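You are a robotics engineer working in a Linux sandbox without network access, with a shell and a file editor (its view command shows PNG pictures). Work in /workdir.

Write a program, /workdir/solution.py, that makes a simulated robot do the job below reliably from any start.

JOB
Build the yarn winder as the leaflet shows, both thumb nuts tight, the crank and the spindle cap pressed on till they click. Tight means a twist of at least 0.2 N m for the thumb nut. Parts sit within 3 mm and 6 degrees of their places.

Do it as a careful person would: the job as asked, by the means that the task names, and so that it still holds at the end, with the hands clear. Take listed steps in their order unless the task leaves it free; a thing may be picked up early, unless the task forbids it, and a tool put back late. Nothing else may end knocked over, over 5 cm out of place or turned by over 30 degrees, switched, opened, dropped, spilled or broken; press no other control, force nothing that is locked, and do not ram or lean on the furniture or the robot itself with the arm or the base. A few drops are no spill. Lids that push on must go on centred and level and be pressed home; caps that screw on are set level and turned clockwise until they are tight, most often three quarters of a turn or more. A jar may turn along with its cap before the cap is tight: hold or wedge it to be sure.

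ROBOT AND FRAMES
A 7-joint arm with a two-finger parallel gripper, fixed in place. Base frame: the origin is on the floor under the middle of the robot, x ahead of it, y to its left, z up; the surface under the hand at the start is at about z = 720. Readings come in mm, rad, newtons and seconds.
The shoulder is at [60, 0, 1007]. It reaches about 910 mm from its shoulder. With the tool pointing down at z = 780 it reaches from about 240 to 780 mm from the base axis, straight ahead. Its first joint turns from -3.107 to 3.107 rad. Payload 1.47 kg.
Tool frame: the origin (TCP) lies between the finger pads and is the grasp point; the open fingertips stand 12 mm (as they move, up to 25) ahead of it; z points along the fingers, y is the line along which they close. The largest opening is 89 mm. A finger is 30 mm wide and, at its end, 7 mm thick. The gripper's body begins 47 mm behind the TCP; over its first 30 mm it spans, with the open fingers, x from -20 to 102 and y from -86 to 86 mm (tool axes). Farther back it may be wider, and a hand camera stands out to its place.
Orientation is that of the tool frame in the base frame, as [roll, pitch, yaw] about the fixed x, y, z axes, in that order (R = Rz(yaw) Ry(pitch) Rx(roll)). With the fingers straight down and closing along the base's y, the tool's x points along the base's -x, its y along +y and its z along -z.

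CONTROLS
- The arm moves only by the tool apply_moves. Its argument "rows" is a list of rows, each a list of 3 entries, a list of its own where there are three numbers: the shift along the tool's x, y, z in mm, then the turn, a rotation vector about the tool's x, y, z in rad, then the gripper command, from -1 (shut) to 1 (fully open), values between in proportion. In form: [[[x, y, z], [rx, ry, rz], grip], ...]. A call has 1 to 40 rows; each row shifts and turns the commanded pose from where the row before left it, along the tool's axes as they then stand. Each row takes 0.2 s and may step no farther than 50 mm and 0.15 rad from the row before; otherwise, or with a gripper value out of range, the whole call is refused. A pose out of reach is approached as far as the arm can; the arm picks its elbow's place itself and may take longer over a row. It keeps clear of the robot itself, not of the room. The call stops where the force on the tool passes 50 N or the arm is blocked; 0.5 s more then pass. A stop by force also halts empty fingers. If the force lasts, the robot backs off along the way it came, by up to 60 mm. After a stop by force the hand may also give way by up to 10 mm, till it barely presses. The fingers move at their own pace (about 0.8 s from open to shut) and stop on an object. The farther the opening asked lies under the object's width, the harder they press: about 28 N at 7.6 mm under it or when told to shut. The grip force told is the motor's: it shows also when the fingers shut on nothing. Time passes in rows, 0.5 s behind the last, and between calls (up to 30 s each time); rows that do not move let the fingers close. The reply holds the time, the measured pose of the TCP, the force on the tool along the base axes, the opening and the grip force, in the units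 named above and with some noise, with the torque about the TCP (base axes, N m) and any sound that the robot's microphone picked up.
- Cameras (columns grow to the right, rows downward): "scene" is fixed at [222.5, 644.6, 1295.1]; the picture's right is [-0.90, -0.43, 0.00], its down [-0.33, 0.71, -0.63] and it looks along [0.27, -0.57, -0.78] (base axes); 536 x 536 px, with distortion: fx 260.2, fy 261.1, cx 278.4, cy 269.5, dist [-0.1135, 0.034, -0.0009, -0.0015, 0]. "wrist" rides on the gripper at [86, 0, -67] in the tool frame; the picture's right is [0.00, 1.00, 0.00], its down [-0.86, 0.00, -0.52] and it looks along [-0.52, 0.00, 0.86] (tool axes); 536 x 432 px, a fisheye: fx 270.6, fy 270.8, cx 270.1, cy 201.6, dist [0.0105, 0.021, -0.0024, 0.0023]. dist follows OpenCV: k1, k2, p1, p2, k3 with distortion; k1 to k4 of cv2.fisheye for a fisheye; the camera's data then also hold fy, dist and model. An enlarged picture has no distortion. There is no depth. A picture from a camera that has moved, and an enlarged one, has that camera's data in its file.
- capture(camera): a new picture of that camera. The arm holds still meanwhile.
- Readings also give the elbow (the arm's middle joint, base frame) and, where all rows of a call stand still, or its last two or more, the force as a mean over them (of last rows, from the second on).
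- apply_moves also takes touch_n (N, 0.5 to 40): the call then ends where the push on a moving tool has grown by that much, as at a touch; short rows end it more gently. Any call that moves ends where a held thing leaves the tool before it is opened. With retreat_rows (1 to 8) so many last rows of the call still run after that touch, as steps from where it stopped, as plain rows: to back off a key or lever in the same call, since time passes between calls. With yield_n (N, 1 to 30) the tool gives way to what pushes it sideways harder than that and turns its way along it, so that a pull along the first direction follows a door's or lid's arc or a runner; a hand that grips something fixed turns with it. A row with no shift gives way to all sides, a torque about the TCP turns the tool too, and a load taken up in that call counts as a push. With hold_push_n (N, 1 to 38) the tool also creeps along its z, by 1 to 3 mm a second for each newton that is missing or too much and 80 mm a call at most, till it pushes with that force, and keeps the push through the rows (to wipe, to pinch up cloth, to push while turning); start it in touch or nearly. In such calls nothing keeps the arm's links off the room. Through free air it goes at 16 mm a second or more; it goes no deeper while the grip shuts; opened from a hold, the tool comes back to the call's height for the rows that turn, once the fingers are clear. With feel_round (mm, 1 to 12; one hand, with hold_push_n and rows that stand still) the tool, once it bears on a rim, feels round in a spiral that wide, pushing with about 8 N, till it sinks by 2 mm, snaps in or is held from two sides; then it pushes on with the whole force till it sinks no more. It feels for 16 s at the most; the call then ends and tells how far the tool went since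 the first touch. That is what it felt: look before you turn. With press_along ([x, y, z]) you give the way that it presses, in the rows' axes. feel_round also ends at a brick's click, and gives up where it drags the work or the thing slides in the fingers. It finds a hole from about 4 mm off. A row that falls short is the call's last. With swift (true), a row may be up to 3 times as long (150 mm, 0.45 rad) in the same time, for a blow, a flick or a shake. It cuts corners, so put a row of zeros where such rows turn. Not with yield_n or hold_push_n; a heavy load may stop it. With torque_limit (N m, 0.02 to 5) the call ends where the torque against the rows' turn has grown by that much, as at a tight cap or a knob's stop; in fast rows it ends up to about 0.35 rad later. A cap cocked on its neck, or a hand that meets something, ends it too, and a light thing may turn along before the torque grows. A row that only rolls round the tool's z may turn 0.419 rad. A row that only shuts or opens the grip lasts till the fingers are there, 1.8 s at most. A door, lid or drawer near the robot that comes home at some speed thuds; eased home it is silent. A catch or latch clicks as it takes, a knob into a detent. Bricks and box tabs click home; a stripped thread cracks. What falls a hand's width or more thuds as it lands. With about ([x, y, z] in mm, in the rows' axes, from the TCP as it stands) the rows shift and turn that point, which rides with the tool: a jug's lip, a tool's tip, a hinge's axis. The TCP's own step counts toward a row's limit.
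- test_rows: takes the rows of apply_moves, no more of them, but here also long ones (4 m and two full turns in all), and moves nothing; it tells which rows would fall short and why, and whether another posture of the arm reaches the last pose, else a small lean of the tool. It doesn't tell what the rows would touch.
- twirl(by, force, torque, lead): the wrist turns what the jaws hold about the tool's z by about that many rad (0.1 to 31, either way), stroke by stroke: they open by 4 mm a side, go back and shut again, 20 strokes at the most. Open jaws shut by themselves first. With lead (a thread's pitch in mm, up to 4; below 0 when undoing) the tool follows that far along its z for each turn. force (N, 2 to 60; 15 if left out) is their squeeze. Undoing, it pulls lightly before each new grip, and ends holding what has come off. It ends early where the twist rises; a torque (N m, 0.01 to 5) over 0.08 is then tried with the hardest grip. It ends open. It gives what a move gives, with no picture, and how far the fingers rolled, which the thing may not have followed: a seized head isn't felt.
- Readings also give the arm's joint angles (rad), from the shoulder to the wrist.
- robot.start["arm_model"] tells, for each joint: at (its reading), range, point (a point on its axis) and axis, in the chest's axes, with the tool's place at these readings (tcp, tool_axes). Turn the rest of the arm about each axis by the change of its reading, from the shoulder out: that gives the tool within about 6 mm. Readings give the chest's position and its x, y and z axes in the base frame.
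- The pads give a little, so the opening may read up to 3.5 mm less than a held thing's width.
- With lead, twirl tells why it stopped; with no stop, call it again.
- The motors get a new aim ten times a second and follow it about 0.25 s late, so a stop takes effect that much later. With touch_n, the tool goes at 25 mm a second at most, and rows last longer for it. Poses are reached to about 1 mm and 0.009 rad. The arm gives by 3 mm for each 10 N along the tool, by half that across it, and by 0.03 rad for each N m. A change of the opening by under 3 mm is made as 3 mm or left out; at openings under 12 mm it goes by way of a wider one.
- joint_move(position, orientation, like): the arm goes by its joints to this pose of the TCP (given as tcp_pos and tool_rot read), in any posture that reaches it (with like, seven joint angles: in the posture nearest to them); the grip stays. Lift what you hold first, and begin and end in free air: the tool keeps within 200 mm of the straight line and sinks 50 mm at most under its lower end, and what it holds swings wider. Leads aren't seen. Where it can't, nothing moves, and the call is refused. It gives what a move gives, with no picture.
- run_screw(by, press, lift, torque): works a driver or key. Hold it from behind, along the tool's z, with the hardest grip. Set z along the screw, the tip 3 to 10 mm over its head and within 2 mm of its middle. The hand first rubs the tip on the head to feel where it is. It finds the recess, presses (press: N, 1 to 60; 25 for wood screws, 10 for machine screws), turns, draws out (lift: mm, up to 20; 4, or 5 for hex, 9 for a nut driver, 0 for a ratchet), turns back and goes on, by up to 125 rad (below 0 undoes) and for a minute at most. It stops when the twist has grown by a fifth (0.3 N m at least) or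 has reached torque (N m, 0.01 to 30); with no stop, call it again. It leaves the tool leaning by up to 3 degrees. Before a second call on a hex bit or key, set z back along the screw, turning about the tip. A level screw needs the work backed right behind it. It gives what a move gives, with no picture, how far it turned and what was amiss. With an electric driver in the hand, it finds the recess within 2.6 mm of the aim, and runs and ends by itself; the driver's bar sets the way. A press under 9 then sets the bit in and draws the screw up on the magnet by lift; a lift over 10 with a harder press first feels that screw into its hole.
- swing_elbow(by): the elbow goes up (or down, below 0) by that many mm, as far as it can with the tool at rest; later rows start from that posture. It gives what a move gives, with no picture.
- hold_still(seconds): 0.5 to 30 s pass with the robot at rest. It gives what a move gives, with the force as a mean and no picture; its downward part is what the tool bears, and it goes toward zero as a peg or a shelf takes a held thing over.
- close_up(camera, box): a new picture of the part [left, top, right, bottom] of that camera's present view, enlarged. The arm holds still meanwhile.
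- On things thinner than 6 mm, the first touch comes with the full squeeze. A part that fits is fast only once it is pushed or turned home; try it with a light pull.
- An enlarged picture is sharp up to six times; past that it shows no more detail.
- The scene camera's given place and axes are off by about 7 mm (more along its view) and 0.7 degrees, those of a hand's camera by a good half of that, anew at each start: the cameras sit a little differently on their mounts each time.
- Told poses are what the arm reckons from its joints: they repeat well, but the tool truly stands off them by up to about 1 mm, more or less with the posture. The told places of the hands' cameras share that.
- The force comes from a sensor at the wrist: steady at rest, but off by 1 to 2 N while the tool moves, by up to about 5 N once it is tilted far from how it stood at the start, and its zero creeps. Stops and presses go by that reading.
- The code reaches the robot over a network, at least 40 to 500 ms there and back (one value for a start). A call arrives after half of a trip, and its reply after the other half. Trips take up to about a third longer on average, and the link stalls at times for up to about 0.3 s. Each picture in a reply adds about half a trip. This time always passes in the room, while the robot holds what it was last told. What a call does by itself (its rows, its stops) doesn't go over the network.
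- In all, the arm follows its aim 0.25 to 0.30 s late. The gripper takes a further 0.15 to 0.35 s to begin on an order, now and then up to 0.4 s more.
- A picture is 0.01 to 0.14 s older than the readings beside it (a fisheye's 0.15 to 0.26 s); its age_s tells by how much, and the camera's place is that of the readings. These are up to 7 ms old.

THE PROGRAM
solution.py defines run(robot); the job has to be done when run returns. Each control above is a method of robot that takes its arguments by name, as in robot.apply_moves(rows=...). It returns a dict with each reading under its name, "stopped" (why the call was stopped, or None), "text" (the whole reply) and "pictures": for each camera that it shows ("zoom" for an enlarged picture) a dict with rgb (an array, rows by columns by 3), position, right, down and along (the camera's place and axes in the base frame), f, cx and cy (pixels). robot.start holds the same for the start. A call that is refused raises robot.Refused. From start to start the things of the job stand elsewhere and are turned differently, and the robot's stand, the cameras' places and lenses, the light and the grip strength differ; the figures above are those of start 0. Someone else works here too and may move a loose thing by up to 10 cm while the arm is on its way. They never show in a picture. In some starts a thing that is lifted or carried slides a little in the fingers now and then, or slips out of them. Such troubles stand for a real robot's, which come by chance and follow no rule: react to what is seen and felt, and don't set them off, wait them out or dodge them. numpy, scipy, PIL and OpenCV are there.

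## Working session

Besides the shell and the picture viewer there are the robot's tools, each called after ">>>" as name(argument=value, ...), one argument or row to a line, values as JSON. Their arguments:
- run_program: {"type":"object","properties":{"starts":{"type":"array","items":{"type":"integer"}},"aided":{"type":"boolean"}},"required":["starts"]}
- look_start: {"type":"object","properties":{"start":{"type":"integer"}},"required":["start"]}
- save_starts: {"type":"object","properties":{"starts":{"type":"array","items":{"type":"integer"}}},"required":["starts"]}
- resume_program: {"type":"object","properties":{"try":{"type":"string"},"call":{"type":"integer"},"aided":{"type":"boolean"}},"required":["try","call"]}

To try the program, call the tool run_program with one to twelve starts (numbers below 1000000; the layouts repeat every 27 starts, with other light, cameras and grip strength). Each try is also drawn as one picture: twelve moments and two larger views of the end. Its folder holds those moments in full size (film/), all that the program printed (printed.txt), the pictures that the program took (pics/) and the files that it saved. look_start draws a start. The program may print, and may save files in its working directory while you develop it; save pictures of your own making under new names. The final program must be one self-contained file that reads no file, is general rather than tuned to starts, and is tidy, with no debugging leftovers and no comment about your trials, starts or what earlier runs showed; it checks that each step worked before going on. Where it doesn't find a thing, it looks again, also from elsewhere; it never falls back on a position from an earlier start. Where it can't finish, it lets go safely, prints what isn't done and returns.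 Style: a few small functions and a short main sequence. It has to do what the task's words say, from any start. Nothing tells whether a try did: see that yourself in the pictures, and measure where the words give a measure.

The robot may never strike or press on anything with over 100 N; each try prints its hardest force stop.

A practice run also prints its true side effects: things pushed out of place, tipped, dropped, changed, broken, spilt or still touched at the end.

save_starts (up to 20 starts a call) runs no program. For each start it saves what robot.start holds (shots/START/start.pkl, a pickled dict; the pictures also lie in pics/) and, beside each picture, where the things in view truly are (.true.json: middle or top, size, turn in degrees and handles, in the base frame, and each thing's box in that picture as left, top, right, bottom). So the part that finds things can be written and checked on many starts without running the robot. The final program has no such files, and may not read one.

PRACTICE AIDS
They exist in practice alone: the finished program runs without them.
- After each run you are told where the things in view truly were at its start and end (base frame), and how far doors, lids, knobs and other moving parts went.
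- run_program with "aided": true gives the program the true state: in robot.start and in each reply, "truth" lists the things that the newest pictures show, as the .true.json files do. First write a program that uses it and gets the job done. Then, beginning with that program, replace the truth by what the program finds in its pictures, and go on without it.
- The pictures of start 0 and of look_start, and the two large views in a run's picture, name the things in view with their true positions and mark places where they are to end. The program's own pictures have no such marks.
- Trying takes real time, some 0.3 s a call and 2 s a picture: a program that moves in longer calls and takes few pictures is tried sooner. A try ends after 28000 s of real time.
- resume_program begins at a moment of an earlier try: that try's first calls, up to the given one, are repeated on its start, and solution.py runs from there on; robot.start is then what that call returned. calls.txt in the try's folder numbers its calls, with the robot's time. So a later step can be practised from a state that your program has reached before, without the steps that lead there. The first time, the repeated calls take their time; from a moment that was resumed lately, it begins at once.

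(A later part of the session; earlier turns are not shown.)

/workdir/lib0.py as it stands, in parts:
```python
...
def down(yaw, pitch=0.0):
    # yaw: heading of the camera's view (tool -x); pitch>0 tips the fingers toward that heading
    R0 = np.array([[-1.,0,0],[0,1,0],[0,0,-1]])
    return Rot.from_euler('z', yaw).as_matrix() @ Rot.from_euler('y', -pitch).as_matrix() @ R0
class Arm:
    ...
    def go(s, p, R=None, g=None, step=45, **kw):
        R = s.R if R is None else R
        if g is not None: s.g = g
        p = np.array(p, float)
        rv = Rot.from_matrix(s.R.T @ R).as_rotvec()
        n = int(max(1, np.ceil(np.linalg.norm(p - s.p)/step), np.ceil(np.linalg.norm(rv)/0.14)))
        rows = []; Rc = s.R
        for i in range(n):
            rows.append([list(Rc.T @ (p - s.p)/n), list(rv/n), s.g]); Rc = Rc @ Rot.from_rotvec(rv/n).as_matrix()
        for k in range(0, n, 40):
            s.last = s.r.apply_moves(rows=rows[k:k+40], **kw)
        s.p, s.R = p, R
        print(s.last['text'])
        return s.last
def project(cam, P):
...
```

>>> run_program(
  starts=[20],
  aided=true,
)

```text
start 20: the program ran to its end; ended at 6 s after 4 calls; force stops 0; side effects: none; picture: runs/004_start20/film.png
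truly, at the start (base frame, mm): red gear middle [233.0, 418.0, 747.0], turned 49.0 degrees; blue gear middle [407.0, 528.0, 735.0], turned 58.0 degrees; spindle gear middle [813.0, 116.0, 796.0], turned 127.0 degrees; gear bridge middle [415.0, 167.0, 734.0], turned -43.0 degrees; cone platter middle [580.0, 113.0, 729.0], turned -45.0 degrees; winding cone middle [714.0, 99.0, 761.0], turned -176.0 degrees; tall yarn guide middle [650.0, 6.0, 794.0], turned 18.0 degrees; short yarn guide middle [593.0, -13.0, 772.0], turned 18.0 degrees; thumb nut middle [675.0, 337.0, 727.0], turned -150.0 degrees; thumb nut middle [751.0, 218.0, 727.0], turned -122.0 degrees; winder crank middle [538.0, 190.0, 730.0], turned 0.0 degrees; spindle cap middle [791.0, 40.0, 729.0], turned -9.0 degrees; bridge rest middle [415.0, 167.0, 725.0], turned -43.0 degrees; leaflet middle [749.0, 457.0, 853.0], turned -43.0 degrees; guide block middle [622.0, -3.0, 732.0], turned -72.0 degrees
truly, at the end (base frame, mm): red gear middle [233.0, 418.0, 747.0], turned 49.0 degrees; blue gear middle [407.0, 528.0, 735.0], turned 58.0 degrees; spindle gear middle [813.0, 116.0, 796.0], turned 127.0 degrees; gear bridge middle [415.0, 167.0, 734.0], turned -43.0 degrees; cone platter middle [580.0, 113.0, 729.0], turned -45.0 degrees; winding cone middle [714.0, 99.0, 761.0], turned -176.0 degrees; short yarn guide middle [593.0, -13.0, 772.0], turned 18.0 degrees; thumb nut middle [675.0, 337.0, 727.0], turned -150.0 degrees; thumb nut middle [751.0, 218.0, 727.0], turned -122.0 degrees; winder crank middle [538.0, 190.0, 730.0], turned 0.0 degrees; spindle cap middle [791.0, 40.0, 729.0], turned -9.0 degrees; bridge rest middle [415.0, 167.0, 725.0], turned -43.0 degrees; leaflet middle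 [749.0, 457.0, 853.0], turned -43.0 degrees; yellow braiding bobbin middle [309.0, 617.0, 738.0], turned -45.0 degrees; green braiding bobbin middle [203.0, 511.0, 738.0], turned -45.0 degrees; red braiding bobbin middle [247.0, 573.0, 738.0], turned -45.0 degrees
 'size': [89.0, 89.0, 55.0], 'yaw': 49.0, 'tilt': 0, 'foot_top_z': [720.0, 775.0]}, {'name': 'blue gear', 'centre': [407.0, 528.0, 735.0], 'size': [53.0, 53.0, 30.0], 'yaw': 58.0, 'tilt': 0, 'foot_top_z': [720.0, 750.0]}, {'name': 'spindle gear', 'centre': [813.0, 116.0, 796.0], 'size': [41.0, 41.0, 153.0], 'yaw': 127.0, 'tilt': 0, 'foot_top_z': [720.0, 873.0]}, {'name': 'gear bridge', 'centre': [415.0, 167.0, 734.0], 'size': [250.0, 34.0, 8.0], 'yaw': -43.0, 'tilt': 0, 'foot_top_z': [730.0, 738.0]}, {'name': 'cone platter', 'centre': [580.0, 113.0, 729.0], 'size': [80.0, 80.0, 18.0], 'yaw': -45.0, 'tilt': 0, 'foot_top_z': [720.0, 738.0]}, {'name': 'winding cone', 'centre': [714.0, 99.0, 761.0], 'size': [47.0, 47.0, 82.0], 'yaw': -176.0, 'tilt': 0, 'foot_top_z': [720.0, 802.0]}, {'name': 'tall yarn guide', 'centre': [650.0, 6.0, 794.0], 'size': [16.0, 20.0, 132.0], 'yaw': 18.0, 'tilt': 0, 'foot_top_z': [728.0, 860.0]}, {'name': 'short yarn guide', 'centre': [593.0, -13.0, 772.0], 'size': [16.0, 20.0, 87.0], 'yaw': 18.0, 'tilt': 0, 'foot_top_z': [728.0, 815.0]}, {'name': 'thumb nut', 'centre': [675.0, 337.0, 727.0], 'size': [26.0, 26.0, 14.0], 'yaw': -150.0, 'tilt': 0, 'foot_top_z': [720.0, 734.0]}, {'name': 'thumb nut', 'centre': [751.0, 218.0, 727.0], 'size': [26.0, 26.0, 14.0], 'yaw': -122.0, 'tilt': 0, 'foot_top_z': [720.0, 734.0]}, {'name': 'winder crank', 'centre': [538.0, 190.0, 730.0], 'size': [24.0, 70.0, 40.0], 'yaw': 0.0, 'tilt': 91, 'foot_top_z': [715.0, 745.0]}, {'name': 'spindle cap', 'centre': [791.0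, 40.0, 729.0], 'size': [22.0, 22.0, 18.0], 'yaw': -9.0, 'tilt': 0, 'foot_top_z': [720.0, 738.0]}, {'name': 'bridge rest', 'centre': [415.0, 167.0, 725.0], 'size': [182.0, 50.0, 10.0], 'yaw': -43.0, 'tilt': 0, 'foot_top_z': [720.0, 730.0]}, {'name': 'leaflet', 'centre': [749.0, 457.0, 853.0], 'size': [420.0, 193.0, 265.0], 'yaw': -43.0, 'tilt': 0, 'foot_top_z': [720.0, 985.0]}, {'name': 'yellow braiding bobbin', 'centre': [309.0, 617.0, 738.0], 'size': [34.0, 34.0, 36.0], 'yaw': -45.0, 'tilt': 0, 'foot_top_z': [720.0, 756.0]}, {'name': 'green braiding bobbin', 'centre': [203.0, 511.0, 738.0], 'size': [34.0, 34.0, 36.0], 'yaw': -45.0, 'tilt': 0, 'foot_top_z': [720.0, 756.0]}], 'pictures': {'zoom': {'position': array([ 423.9,  251.8, 1012.7]), 'right': array([-0.7073,  0.7069, -0.0018]), 'down': array([0.3257, 0.328 , 0.8867]), 'along': array([ 0.6275,  0.6266, -0.4622]), 'f': 247.7, 'cx': 268.0, 'cy': 304.0, 'age_s': 0.227, 'rgb': (536, 536, 3)}}}
```

```bash
cd /workdir; ls -R runs/004_start20; cat runs/004_start20/calls.txt; head -c 2500 runs/004_start20/printed.txt
```

```text
runs/004_start20:
calls.txt
film
film.png
pics
printed.txt
solution.py

runs/004_start20/film:
00_0s.png
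01_0s.png
02_0s.png
03_5s.png
04_5s.png
05_5s.png
06_5s.png
07_5s.png
08_5s.png
09_6s.png
10_6s.png
11_6s.png

runs/004_start20/pics:
000_scene.json
000_scene.png
000_wrist.json
000_wrist.png
004_wrist.json
004_wrist.png
005_zoom.json
005_zoom.png
1 3.7 s apply_moves
2 5.2 s apply_moves
3 5.4 s capture
4 5.6 s close_up
clock: 3.7
tcp_pos: [449.5, 299.7, 1050.4]
tool_rot: [3.142, 0.004, -2.356]
ft_force: [-0.1, 0.0, 0.4]
wrist_torque: [0.02, -0.02, -0.01]
grip_width: 88.7
gripper_force: 0.0
joint angles: [-0.656, 0.606, 1.696, 1.723, -0.604, 1.513, -2.824]
elbow: [220.0, -56.9, 1251.8]
joints allow a turn about the tool's z of: [6.283, -0.524]
chest position: [-0.1, -0.2, 1006.9]
chest axes: [[1.0, 0.0, 0.0], [0.0, 1.0, 0.0], [0.0, 0.0, 1.0]]
clock: 5.2
tcp_pos: [500.3, 329.3, 1000.0]
tool_rot: [-3.14, 0.543, -2.353]
ft_force: [-0.4, 0.3, -0.5]
wrist_torque: [-0.03, -0.09, -0.01]
grip_width: 88.7
gripper_force: 0.0
joint angles: [-0.948, 0.702, 1.749, 2.162, -1.016, 0.738, -2.625]
elbow: [208.2, -117.9, 1237.1]
joints allow a turn about the tool's z of: [6.283, -0.524]
chest position: [-0.1, -0.2, 1006.9]
chest axes: [[1.0, 0.0, 0.0], [0.0, 1.0, 0.0], [0.0, 0.0, 1.0]]
{'stopped': None, 'text': "clock: 5.2\ntcp_pos: [500.3, 329.3, 1000.0]\ntool_rot: [-3.14, 0.543, -2.353]\nft_force: [-0.4, 0.3, -0.5]\nwrist_torque: [-0.03, -0.09, -0.01]\ngrip_width: 88.7\ngripper_force: 0.0\njoint angles: [-0.948, 0.702, 1.749, 2.162, -1.016, 0.738, -2.625]\nelbow: [208.2, -117.9, 1237.1]\njoints allow a turn about the tool's z of: [6.283, -0.524]\nchest position: [-0.1, -0.2, 1006.9]\nchest axes: [[1.0, 0.0, 0.0], [0.0, 1.0, 0.0], [0.0, 0.0, 1.0]]", 'clock': 5.2, 'tcp_pos': [500.3, 329.3, 1000.0], 'tool_rot': [-3.14, 0.543, -2.353], 'ft_force': [-0.4, 0.3, -0.5], 'wrist_torque': [-0.03, -0.09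, -0.01], 'grip_width': 88.7, 'gripper_force': 0.0, 'joint angles': [-0.948, 0.702, 1.749, 2.162, -1.016, 0.738, -2.625], 'elbow': [208.2, -117.9, 1237.1], "joints allow a turn about the tool's z of": [6.283, -0.524], 'chest position': [-0.1, -0.2, 1006.9], 'chest axes': [[1.0, 0.0, 0.0], [0.0, 1.0, 0.0], [0.0, 0.0, 1.0]], 'truth': [{'name': 'red gear', 'centre': [233.0, 418.0, 747.0], 'size': [89.0, 89.0, 55.0], 'yaw': 49.0, 'tilt': 0, 'foot_top_z': [720.0, 775.0]}, {'name': 'blue gear', 'centre': [407.0, 528.0, 735.0], 'size': [53.0, 53.0, 30.0], 'yaw': 58.0, 'tilt': 0, 'foot_top_z': [720.0, 750.0]}, {'name': 'spindle gear', 'centre': [813.0, 116.0, 796.0], 'size': [41.0, 41.0, 153.0], 'yaw': 127.0, 'tilt': 0, 'foot_top_z': [720.0, 873.0]}, {'name': 'gear bridge', 'centre': [415.0, 167.0, 734.0], 'size': [250.0, 34.0, 8.0], 'yaw': -43.0, 'tilt': 0, 'foot_top_z': [730.0, 738.0]}, {'name': 'cone platter', 'centre': [580.0, 113.0, 729.0], 'size': [80.0, 80.0, 18.0], 'yaw': -45.0, 'tilt': 0, 'foot_top_z
```

View /workdir/runs/004_start20/film.png

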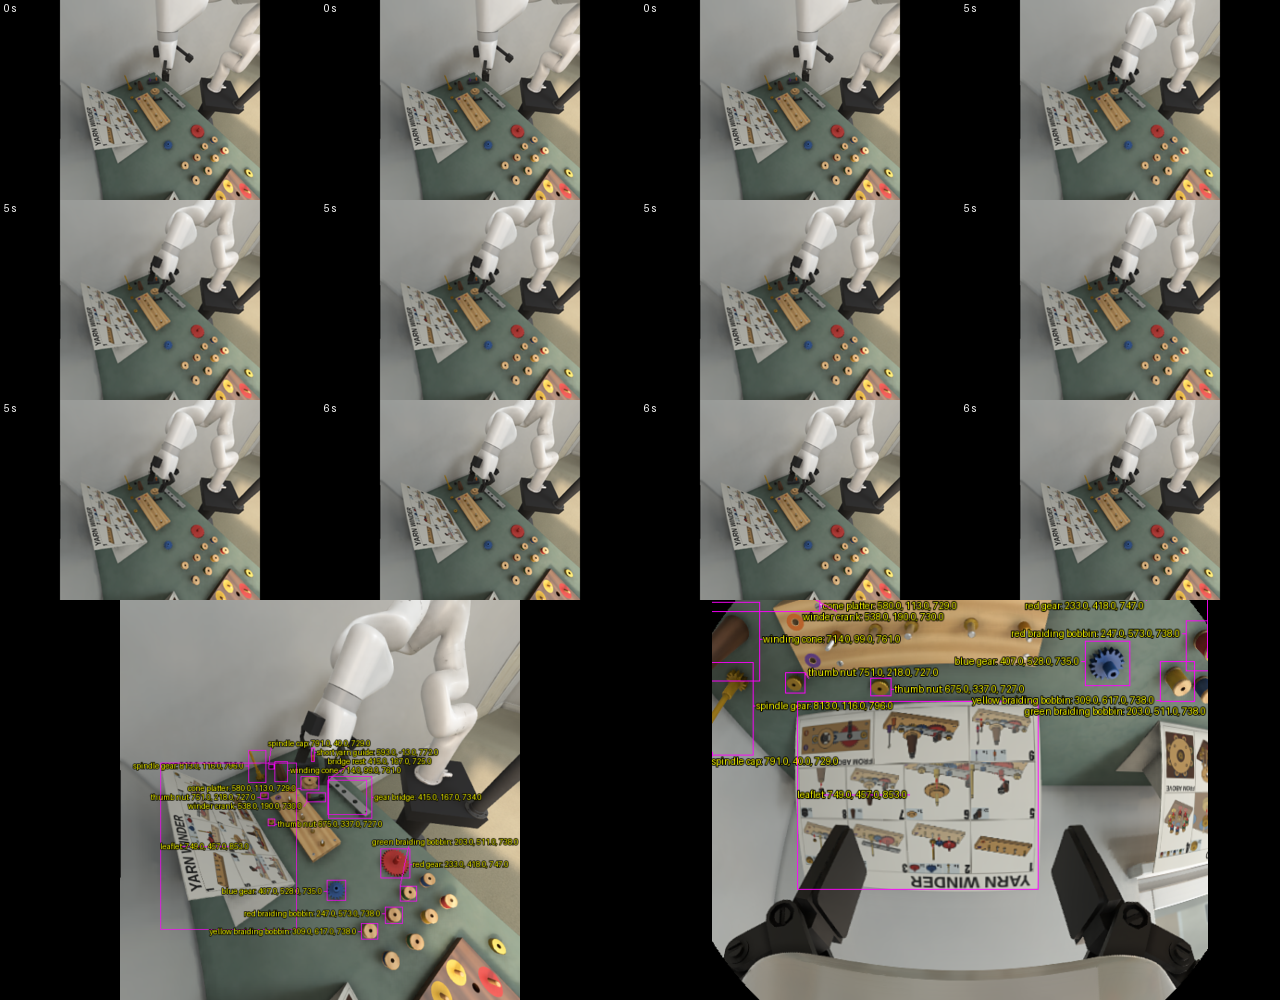

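```bash
cd /workdir; sed -i "s/        print(s.last\['text'\])/        l=s.last; print(l['clock'], l['tcp_pos'], l['tool_rot'], l['ft_force'], l['grip_width'], l['joint angles'], l['stopped'])/" lib0.py; cat lib0.py > solution.py; cat >> solution.py <<'EOF'
def run(robot):
    a = Arm(robot)
    yaw = np.radians(47)
    a.go([450, 300, 1050], down(yaw))
    r = a.go([500, 210, 1000], down(yaw, 0.6))
    r = robot.capture(camera='wrist')
    r = a.go([520, 310, 1060], down(yaw, 0.45))
    r = robot.capture(camera='wrist')
    for y in (70, 130, 190):
        for x in (110, 190, 270):
            r = robot.close_up(camera='wrist', box=[x-10,y-10,x+90,y+90])
EOF
```

```text
(no output)
```

>>> run_program(
  starts=[20],
)

```text
start 20: the program ran to its end; ended at 10 s after 14 calls; force stops 0; side effects: none; picture: runs/005_start20/film.png
truly, at the start (base frame, mm): red gear middle [233.0, 418.0, 747.0], turned 49.0 degrees; blue gear middle [407.0, 528.0, 735.0], turned 58.0 degrees; spindle gear middle [813.0, 116.0, 796.0], turned 127.0 degrees; gear bridge middle [415.0, 167.0, 734.0], turned -43.0 degrees; cone platter middle [580.0, 113.0, 729.0], turned -45.0 degrees; winding cone middle [714.0, 99.0, 761.0], turned -176.0 degrees; tall yarn guide middle [650.0, 6.0, 794.0], turned 18.0 degrees; short yarn guide middle [593.0, -13.0, 772.0], turned 18.0 degrees; thumb nut middle [675.0, 337.0, 727.0], turned -150.0 degrees; thumb nut middle [751.0, 218.0, 727.0], turned -122.0 degrees; winder crank middle [538.0, 190.0, 730.0], turned 0.0 degrees; spindle cap middle [791.0, 40.0, 729.0], turned -9.0 degrees; bridge rest middle [415.0, 167.0, 725.0], turned -43.0 degrees; leaflet middle [749.0, 457.0, 853.0], turned -43.0 degrees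; guide block middle [622.0, -3.0, 732.0], turned -72.0 degrees
truly, at the end (base frame, mm): red gear middle [233.0, 418.0, 747.0], turned 49.0 degrees; blue gear middle [407.0, 528.0, 735.0], turned 58.0 degrees; spindle gear middle [813.0, 116.0, 796.0], turned 127.0 degrees; gear bridge middle [415.0, 167.0, 734.0], turned -43.0 degrees; cone platter middle [580.0, 113.0, 729.0], turned -45.0 degrees; winding cone middle [714.0, 99.0, 761.0], turned -176.0 degrees; tall yarn guide middle [650.0, 6.0, 794.0], turned 18.0 degrees; thumb nut middle [675.0, 337.0, 727.0], turned -150.0 degrees; thumb nut middle [751.0, 218.0, 727.0], turned -122.0 degrees; winder crank middle [538.0, 190.0, 730.0], turned 0.0 degrees; spindle cap middle [791.0, 40.0, 729.0], turned -9.0 degrees; leaflet middle [749.0, 457.0, 853.0], turned -43.0 degrees; bridge rest middle [415.0, 167.0, 725.0], turned -43.0 degrees
3.7 [449.6, 300.1, 1050.3] [3.142, 0.005, -2.319] [-0.3, 0.0, 0.1] 88.7 [-0.653, 0.614, 1.7, 1.721, -0.611, 1.517, -2.855] None
5.5 [500.7, 209.1, 1000.3] [-3.138, 0.6, -2.321] [0.0, 0.2, 0.0] 88.7 [-1.367, 0.993, 1.927, 2.372, -1.11, 0.799, -2.822] None
7.1 [520.4, 308.7, 1060.8] [3.141, 0.45, -2.325] [0.0, 0.1, -0.1] 88.7 [-0.909, 0.749, 1.826, 1.944, -0.864, 1.033, -2.817] None
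```

```bash
cd /workdir; ls runs/005_start20/pics; python3 -c "
import cv2,glob,numpy as np
f=sorted(glob.glob('runs/005_start20/pics/*zoom.png'))
im=[cv2.imread(x) for x in f]
M=np.vstack([np.hstack(im[i*3:i*3+3]) for i in range(3)])
cv2.imwrite('tmp/a.png',M[::-1,::-1])
f=sorted(glob.glob('runs/005_start20/pics/*wrist.png'))
cv2.imwrite('tmp/b.png',np.hstack([cv2.imread(x) for x in f]))
"
```

```text
000_scene.json
000_scene.png
000_wrist.json
000_wrist.png
004_wrist.json
004_wrist.png
006_wrist.json
006_wrist.png
007_zoom.json
007_zoom.png
008_zoom.json
008_zoom.png
009_zoom.json
009_zoom.png
010_zoom.json
010_zoom.png
011_zoom.json
011_zoom.png
012_zoom.json
012_zoom.png
013_zoom.json
013_zoom.png
014_zoom.json
014_zoom.png
015_zoom.json
015_zoom.png
```

View /workdir/tmp/a.png

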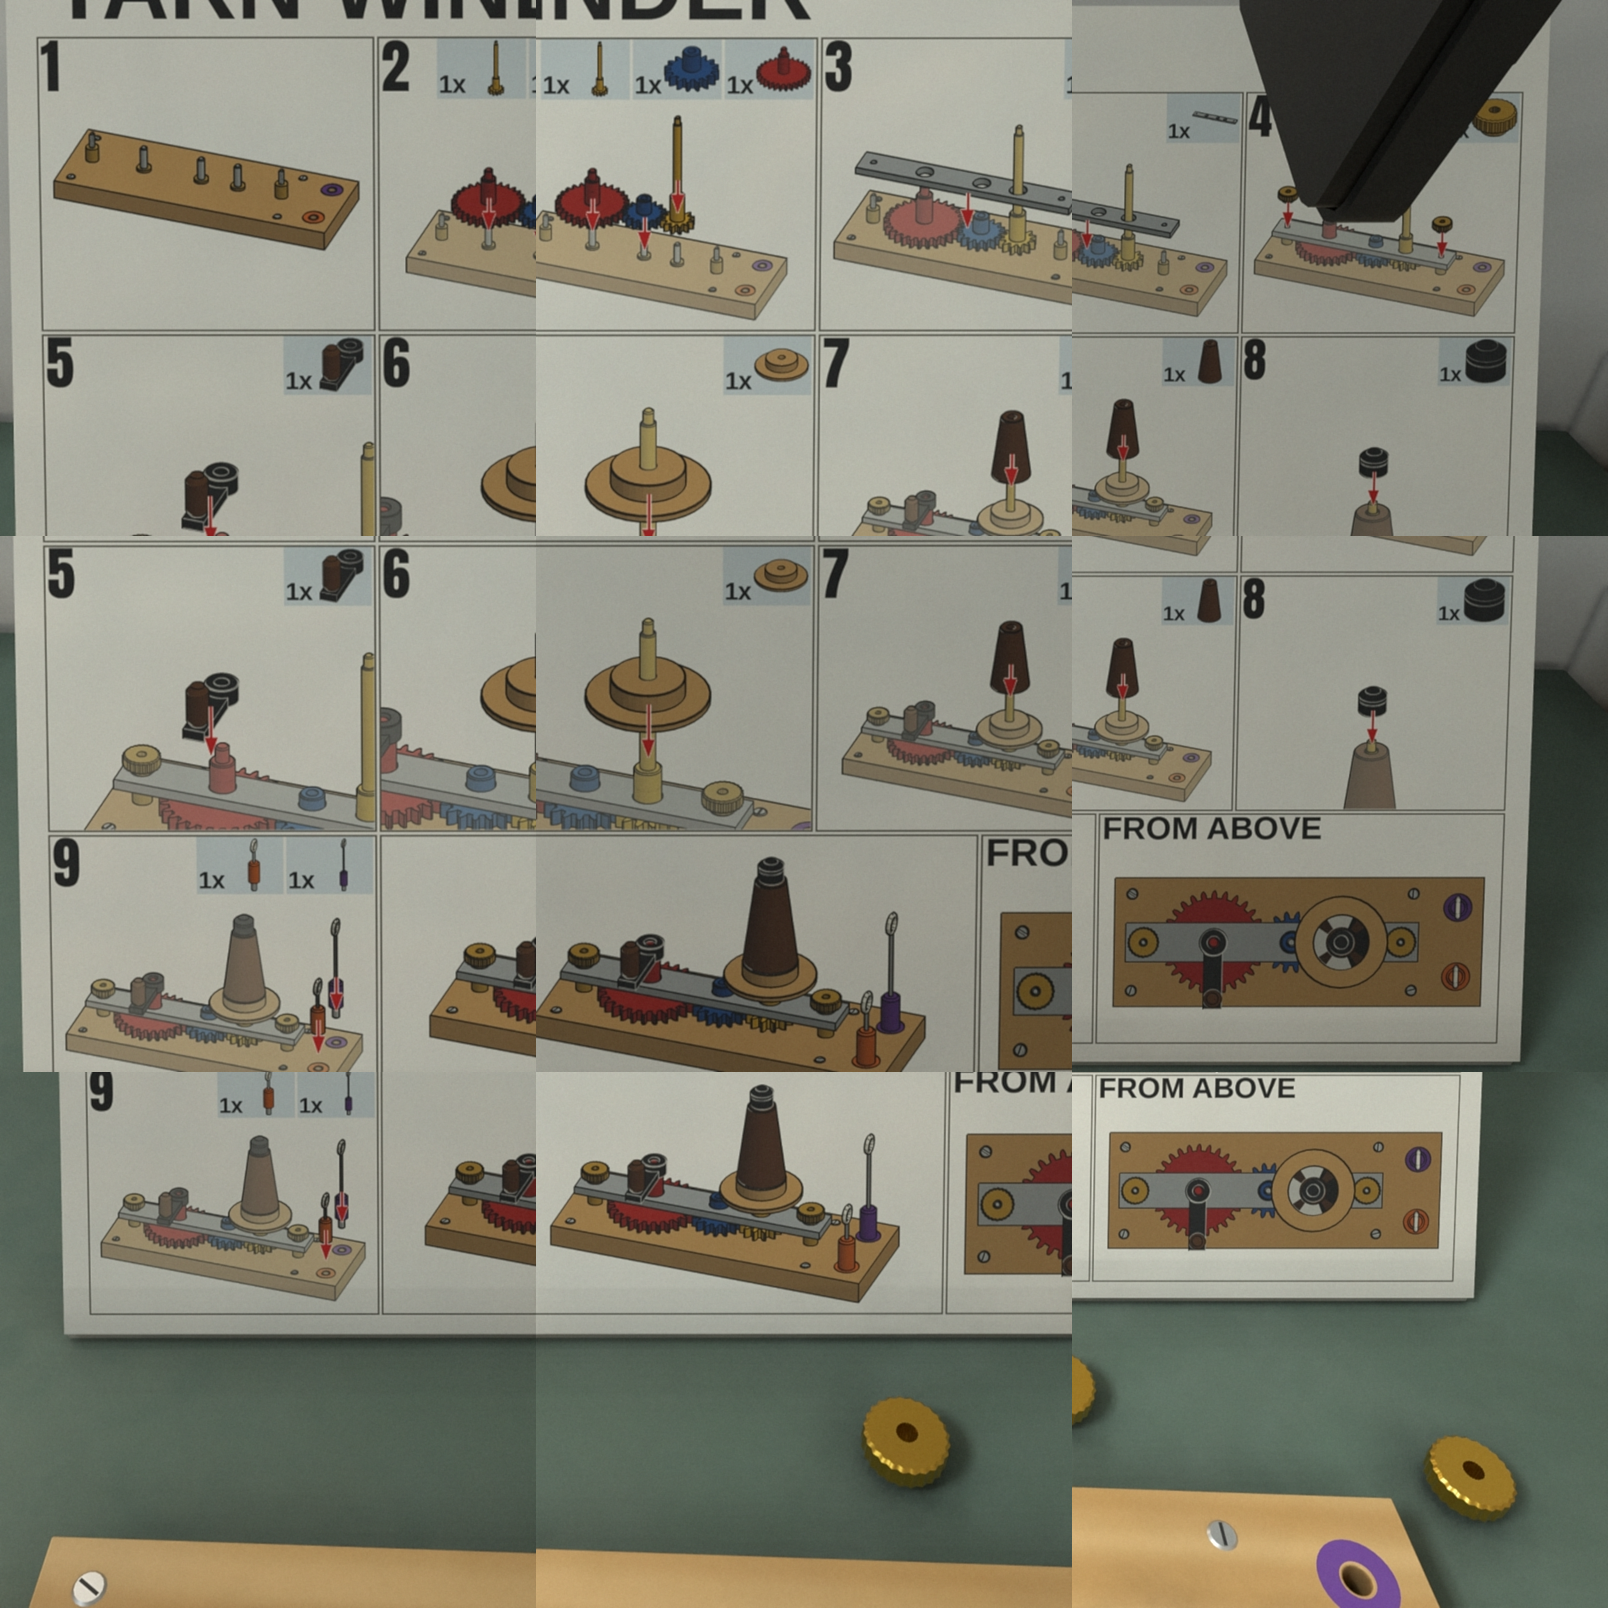

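```bash
cd /workdir; cat >> lib0.py <<'EOF'
def zoom(robot, P, mm, cam):
    uv = project(cam, P)[0]
    d = np.linalg.norm(np.array(P) - cam['position'])
    h = max(30, cam['f']*mm/d/2)
    H, W = cam['rgb'].shape[:2]
    u = np.clip(uv[0], h, W-h); v = np.clip(uv[1], h, H-h)
    return robot.close_up(camera='wrist', box=[int(u-h), int(v-h), int(u+h), int(v+h)])
def view(a, P, yaw, pitch, dist, off=0.0):
    # place the camera so that P lies 'off' rad from the optical axis (toward picture top)
    R = down(yaw, pitch)
    al = np.array([-0.52,0,0.86]); dn = np.array([-0.86,0,-0.52])
    d = R @ (al*np.cos(off) - dn*np.sin(off)); d /= np.linalg.norm(d)
    cam = np.array(P) - d*dist
    tcp = cam - R @ np.array([86,0,-67.])
    return tcp, R
EOF
cat lib0.py > solution.py; cat >> solution.py <<'EOF'
def run(robot):
    a = Arm(robot)
    T = {t['name']: t for t in robot.start['truth']}
    a.go([450, 200, 1000], down(np.radians(-70)))
    a.go([450, 250, 1000], down(np.radians(-135)))
    robot.capture(camera='wrist')
    def look(P, yaw, pitch, dist, off, mm):
        tcp, R = view(a, P, np.radians(yaw), pitch, dist, off)
        a.go([a.p[0], a.p[1], max(a.p[2], 930)])
        a.go([tcp[0], tcp[1], max(tcp[2], 930)], R)
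        a.go(tcp, R)
        cam = robot.capture(camera='wrist')['pictures']['wrist']
        z = zoom(robot, P, mm, cam)['pictures']['zoom']
        print({k: v for k, v in z.items() if k != 'rgb'})
    K = T['winder crank']['centre']
    look(K, -90, 0, 180, 0.5, 100)
    look(K, -45, 0.3, 220, 0, 100)
    look(K, -200, 0.3, 220, 0, 100)
    look(K, -120, 0.3, 220, 0, 100)
    look(T['red gear']['centre'], -135, 0, 200, 0.5, 110)
    look(T['red gear']['centre'], -135, 0.5, 260, 0, 110)
    look(T['blue gear']['centre'], -135, 0, 180, 0.5, 70)
    look(T['blue gear']['centre'], -135, 0.5, 240, 0, 70)
    look(T['cone platter']['centre'], -135, 0, 180, 0.5, 100)
    look(T['cone platter']['centre'], -135, 0.5, 240, 0, 100)
    look(T['gear bridge']['centre'], -135, 0, 260, 0.5, 280)
    look(T['gear bridge']['centre'], -135, 0.5, 260, 0, 280)
EOF
```

```text
(no output)
```

>>> run_program(
  starts=[0],
  aided=true,
)

```text
start 0: the program crashed; ended at 65 s after 63 calls; force stops 0; side effects: none; picture: runs/006_start0/film.png
truly, at the start (base frame, mm): red gear middle [400.0, 322.0, 747.0], turned -25.0 degrees; blue gear middle [290.0, 551.0, 735.0], turned -170.0 degrees; spindle gear middle [664.0, 314.0, 796.0], turned 104.0 degrees; gear bridge middle [222.0, 347.0, 734.0], turned -51.0 degrees; cone platter middle [467.0, 171.0, 729.0], turned -134.0 degrees; winding cone middle [585.0, 429.0, 761.0], turned -2.0 degrees; tall yarn guide middle [614.0, 106.0, 794.0], turned 13.0 degrees; short yarn guide middle [556.0, 92.0, 772.0], turned 13.0 degrees; thumb nut middle [253.0, 495.0, 727.0], turned 48.0 degrees; thumb nut middle [503.0, 490.0, 727.0], turned 111.0 degrees; winder crank middle [364.0, 592.0, 730.0], turned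 -57.0 degrees; spindle cap middle [691.0, 183.0, 729.0], turned -101.0 degrees; guide block middle [585.0, 99.0, 732.0], turned -77.0 degrees; bridge rest middle [222.0, 347.0, 725.0], turned -51.0 degrees
truly, at the end (base frame, mm): red gear middle [400.0, 322.0, 747.0], turned -25.0 degrees; blue gear middle [290.0, 551.0, 735.0], turned -170.0 degrees; spindle gear middle [664.0, 314.0, 796.0], turned 104.0 degrees; gear bridge middle [222.0, 347.0, 734.0], turned -51.0 degrees; cone platter middle [467.0, 171.0, 729.0], turned -134.0 degrees; winding cone middle [585.0, 429.0, 761.0], turned -2.0 degrees; tall yarn guide middle [614.0, 106.0, 794.0], turned 13.0 degrees; short yarn guide middle [556.0, 92.0, 772.0], turned 13.0 degrees; thumb nut middle [253.0, 495.0, 727.0], turned 48.0 degrees; thumb nut middle [503.0, 490.0, 727.0], turned 111.0 degrees; winder crank middle [364.0, 592.0, 730.0], turned -57.0 degrees; spindle cap middle [691.0, 183.0, 729.0], turned -101.0 degrees; bridge rest middle [222.0, 347.0, 725.0], turned -51.0 degrees; green braiding bobbin middle [97.0, 617.0, 738.0], turned -45.0 degrees; leaflet middle [603.0, 660.0, 853.0], turned -49.0 degrees; guide block middle [585.0, 99.0, 732.0], turned -77.0 degrees
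, 1.33, -2.232] None
51.1 [204.0, 634.6, 916.8] [3.053, 0.805, -2.848] [0.9, -1.7, 0.5] 88.8 [1.714, 0.48, -0.23, 1.752, -0.955, 0.764, -1.278] None
53.5 [227.6, 650.3, 823.5] [3.06, 0.805, -2.849] [0.9, -1.6, 0.4] 88.8 [1.689, 0.707, -0.276, 1.672, -1.014, 0.634, -1.157] None
{'position': array([126.5, 614.5, 807.7]), 'right': array([-0.3443,  0.9371,  0.057 ]), 'down': array([0.2245, 0.0232, 0.9742]), 'along': array([ 0.9116,  0.3482, -0.2184]), 'f': 1048.1, 'cx': 1544.8, 'cy': 311.5, 'age_s': 0.207}
55.8 [202.4, 634.6, 916.3] [3.06, 0.805, -2.849] [0.7, -1.4, 0.3] 88.8 [1.71, 0.485, -0.22, 1.742, -0.955, 0.782, -1.278] None
59.0 [505.5, 427.4, 966.4] [3.077, 0.307, -2.805] [0.3, -0.5, 0.3] 88.8 [0.939, 0.288, -0.173, 1.784, -0.035, 0.768, -2.684] None
60.7 [507.2, 426.4, 963.4] [3.077, 0.309, -2.806] [0.2, -0.2, 0.2] 88.8 [0.935, 0.291, -0.171, 1.787, -0.033, 0.761, -2.688] None
{'position': array([ 412.1,  389.4, 1001.2]), 'right': array([-0.3472,  0.9358,  0.0623]), 'down': array([0.6337, 0.1851, 0.7512]), 'along': array([ 0.6914,  0.3003, -0.6572]), 'f': 483.3, 'cx': 231.8, 'cy': 480.7, 'age_s': 0.191}
61.8 [506.5, 426.2, 966.2] [3.077, 0.307, -2.806] [0.1, -0.4, 0.3] 88.8 [0.935, 0.288, -0.171, 1.784, -0.033, 0.768, -2.688] None
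63.5 [333.9, 365.6, 908.8] [3.052, 0.805, -2.85] [1.0, -1.5, 0.3] 88.8 [1.058, -0.18, -0.07, 2.592, -1.562, 0.414, -1.082] None
64.5 [356.3, 379.3, 830.3] [3.054, 0.803, -2.85] [1.2, -1.6, 0.3] 88.8 [1.031, 0.124, -0.061, 2.461, -1.957, 0.419, -0.656] None
Traceback (most recent call last):
  File "solution.py", line 81, in run
    look(T['gear bridge']['centre'], -135, 0.5, 260, 0, 280)
    ~~~~^^^^^^^^^^^^^^^^^^^^^^^^^^^^^^^^^^^^^^^^^^^^^^^^^^^^
  File "solution.py", line 67, in look
    z = zoom(robot, P, mm, cam)['pictures']['zoom']
        ~~~~^^^^^^^^^^^^^^^^^^^
  File "solution.py", line 46, in zoom
    return robot.close_up(camera='wrist', box=[int(u-h), int(v-h), int(u+h), int(v+h)])
           ~~~~~~~~~~~~~~^^^^^^^^^^^^^^^^^^^^^^^^^^^^^^^^^^^^^^^^^^^^^^^^^^^^^^^^^^^^^^
Refused: -337 is not a number from 0 to 536
```

```bash
cd /workdir; grep -v position runs/006_start0/printed.txt | head -24; cat > mont.py <<'EOF'
import cv2,glob,numpy as np,sys
def mont(files,out,cols=3,size=536,label=True):
    im=[]
    for x in files:
        a=cv2.imread(x); h,w=a.shape[:2]; s=size/max(h,w)
        a=cv2.resize(a,(int(w*s),int(h*s)),interpolation=cv2.INTER_AREA if s<1 else cv2.INTER_CUBIC)
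        b=np.zeros((size,size,3),np.uint8); b[:a.shape[0],:a.shape[1]]=a
        if label: cv2.putText(b,x.split('/')[-1][:-4],(4,16),0,0.5,(255,255,255),1)
        im.append(b)
    while len(im)%cols: im.append(np.zeros_like(im[0]))
    cv2.imwrite(out,np.vstack([np.hstack(im[i:i+cols]) for i in range(0,len(im),cols)]))
if __name__=='__main__':
    mont(sys.argv[4:],sys.argv[1],int(sys.argv[2]),int(sys.argv[3]))
EOF
python3 mont.py tmp/a.png 4 400 runs/006_start0/pics/*zoom.png
```

```text
2.4 [450.7, 199.7, 1000.1] [-3.138, 0.002, 1.914] [0.3, 0.3, -0.3] 88.8 [1.545, -0.232, -0.991, 2.072, -0.208, 1.208, -1.272] None
4.9 [450.8, 249.6, 999.4] [3.138, -0.003, 0.78] [0.1, 0.2, 0.2] 88.8 [1.426, -0.063, -0.836, 1.995, -0.054, 1.187, -0.169] None
5.9 [450.1, 249.3, 999.8] [3.138, -0.003, 0.784] [-0.1, 0.1, 0.1] 88.8 [1.428, -0.066, -0.836, 1.997, -0.056, 1.187, -0.169] None
7.9 [365.0, 513.3, 929.8] [3.137, 0.003, 1.571] [0.2, -0.5, 0.5] 88.8 [1.499, 0.531, -0.599, 1.525, 0.307, 1.182, -0.723] None
9.1 [364.7, 513.3, 842.7] [-3.14, 0.0, 1.571] [0.1, 0.2, 0.0] 88.8 [1.461, 0.621, -0.527, 1.634, 0.361, 0.986, -0.759] None
10.4 [364.1, 513.5, 929.1] [-3.14, 0.0, 1.571] [0.3, 0.1, -0.2] 88.8 [1.484, 0.525, -0.579, 1.527, 0.302, 1.18, -0.719] None
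12.3 [326.5, 618.1, 929.6] [3.122, 0.257, 2.237] [0.7, -1.2, -0.8] 88.8 [1.319, 1.166, -0.398, 0.353, 0.129, 1.756, -1.087] None
13.8 [324.6, 620.7, 837.2] [3.124, 0.256, 2.236] [0.2, -1.0, -0.5] 88.8 [1.41, 1.056, -0.377, 0.843, 0.098, 1.395, -1.063] None
15.4 [326.9, 617.5, 930.3] [3.121, 0.254, 2.236] [0.3, -1.1, 0.0] 88.8 [1.342, 1.08, -0.356, 0.511, 0.079, 1.681, -1.082] None
16.3 [327.6, 615.3, 928.7] [3.123, 0.257, 2.201] [0.4, -1.0, -0.3] 88.8 [1.335, 1.094, -0.358, 0.489, 0.084, 1.698, -1.051] None
17.7 [325.7, 618.8, 836.4] [3.124, 0.258, 2.201] [0.6, -1.1, -0.1] 88.8 [1.391, 1.056, -0.34, 0.836, 0.07, 1.403, -1.021] None
19.5 [326.8, 614.8, 930.5] [3.124, 0.257, 2.204] [0.6, -0.7, -0.2] 88.8 [1.328, 1.082, -0.321, 0.503, 0.052, 1.695, -1.045] None
22.1 [307.9, 537.2, 926.5] [3.098, 0.304, -2.691] [0.3, 0.0, 0.5] 88.8 [1.337, 0.278, -0.166, 1.901, -0.188, 0.719, -2.29] None
23.4 [308.2, 541.5, 834.1] [3.094, 0.305, -2.695] [0.9, -0.8, 0.9] 88.8 [1.346, 0.438, -0.183, 1.963, -0.197, 0.496, -2.243] None
25.0 [308.4, 536.9, 926.5] [3.094, 0.305, -2.695] [0.3, -0.2, 0.3] 88.8 [1.321, 0.274, -0.148, 1.904, -0.195, 0.714, -2.281] None
26.9 [412.6, 657.5, 928.5] [3.084, 0.176, -2.796] [0.3, 0.1, 0.6] 88.8 [1.134, 1.087, -0.112, 0.531, 0.023, 1.356, -2.405] None
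28.0 [420.3, 663.1, 880.0] [3.082, 0.176, -2.796] [0.3, -0.1, 0.4] 88.8 [1.127, 1.138, -0.103, 0.579, 0.017, 1.257, -2.405] None
29.4 [413.3, 657.3, 929.1] [3.082, 0.178, -2.796] [0.3, -0.2, 0.7] 88.8 [1.127, 1.091, -0.096, 0.524, 0.009, 1.358, -2.403] None
31.5 [232.8, 592.7, 895.7] [3.068, 0.677, -2.833] [0.8, -1.2, 0.3] 88.8 [1.854, 0.422, -0.492, 1.923, -0.724, 0.574, -1.473] None
32.5 [243.7, 601.6, 827.8] [3.068, 0.677, -2.834] [1.2, -1.2, 0.8] 88.8 [1.848, 0.6, -0.531, 1.895, -0.719, 0.435, -1.403] None
33.9 [232.5, 592.7, 895.0] [3.068, 0.675, -2.833] [0.8, -1.0, -0.1] 88.8 [1.862, 0.426, -0.501, 1.923, -0.714, 0.572, -1.48] None
35.8 [419.3, 404.2, 901.3] [3.08, 0.176, -2.801] [-0.2, -0.4, 0.8] 88.8 [1.243, 0.202, -0.403, 2.063, 0.072, 0.709, -2.683] None
36.9 [430.9, 415.6, 821.4] [3.084, 0.176, -2.799] [0.2, 0.5, 0.2] 88.8 [1.168, 0.394, -0.326, 2.058, 0.168, 0.531, -2.751] None
38.4 [418.8, 405.0, 901.5] [3.082, 0.178, -2.799] [-0.1, -0.3, 0.3] 88.8 [1.196, 0.199, -0.353, 2.063, 0.051, 0.709, -2.669] None
```

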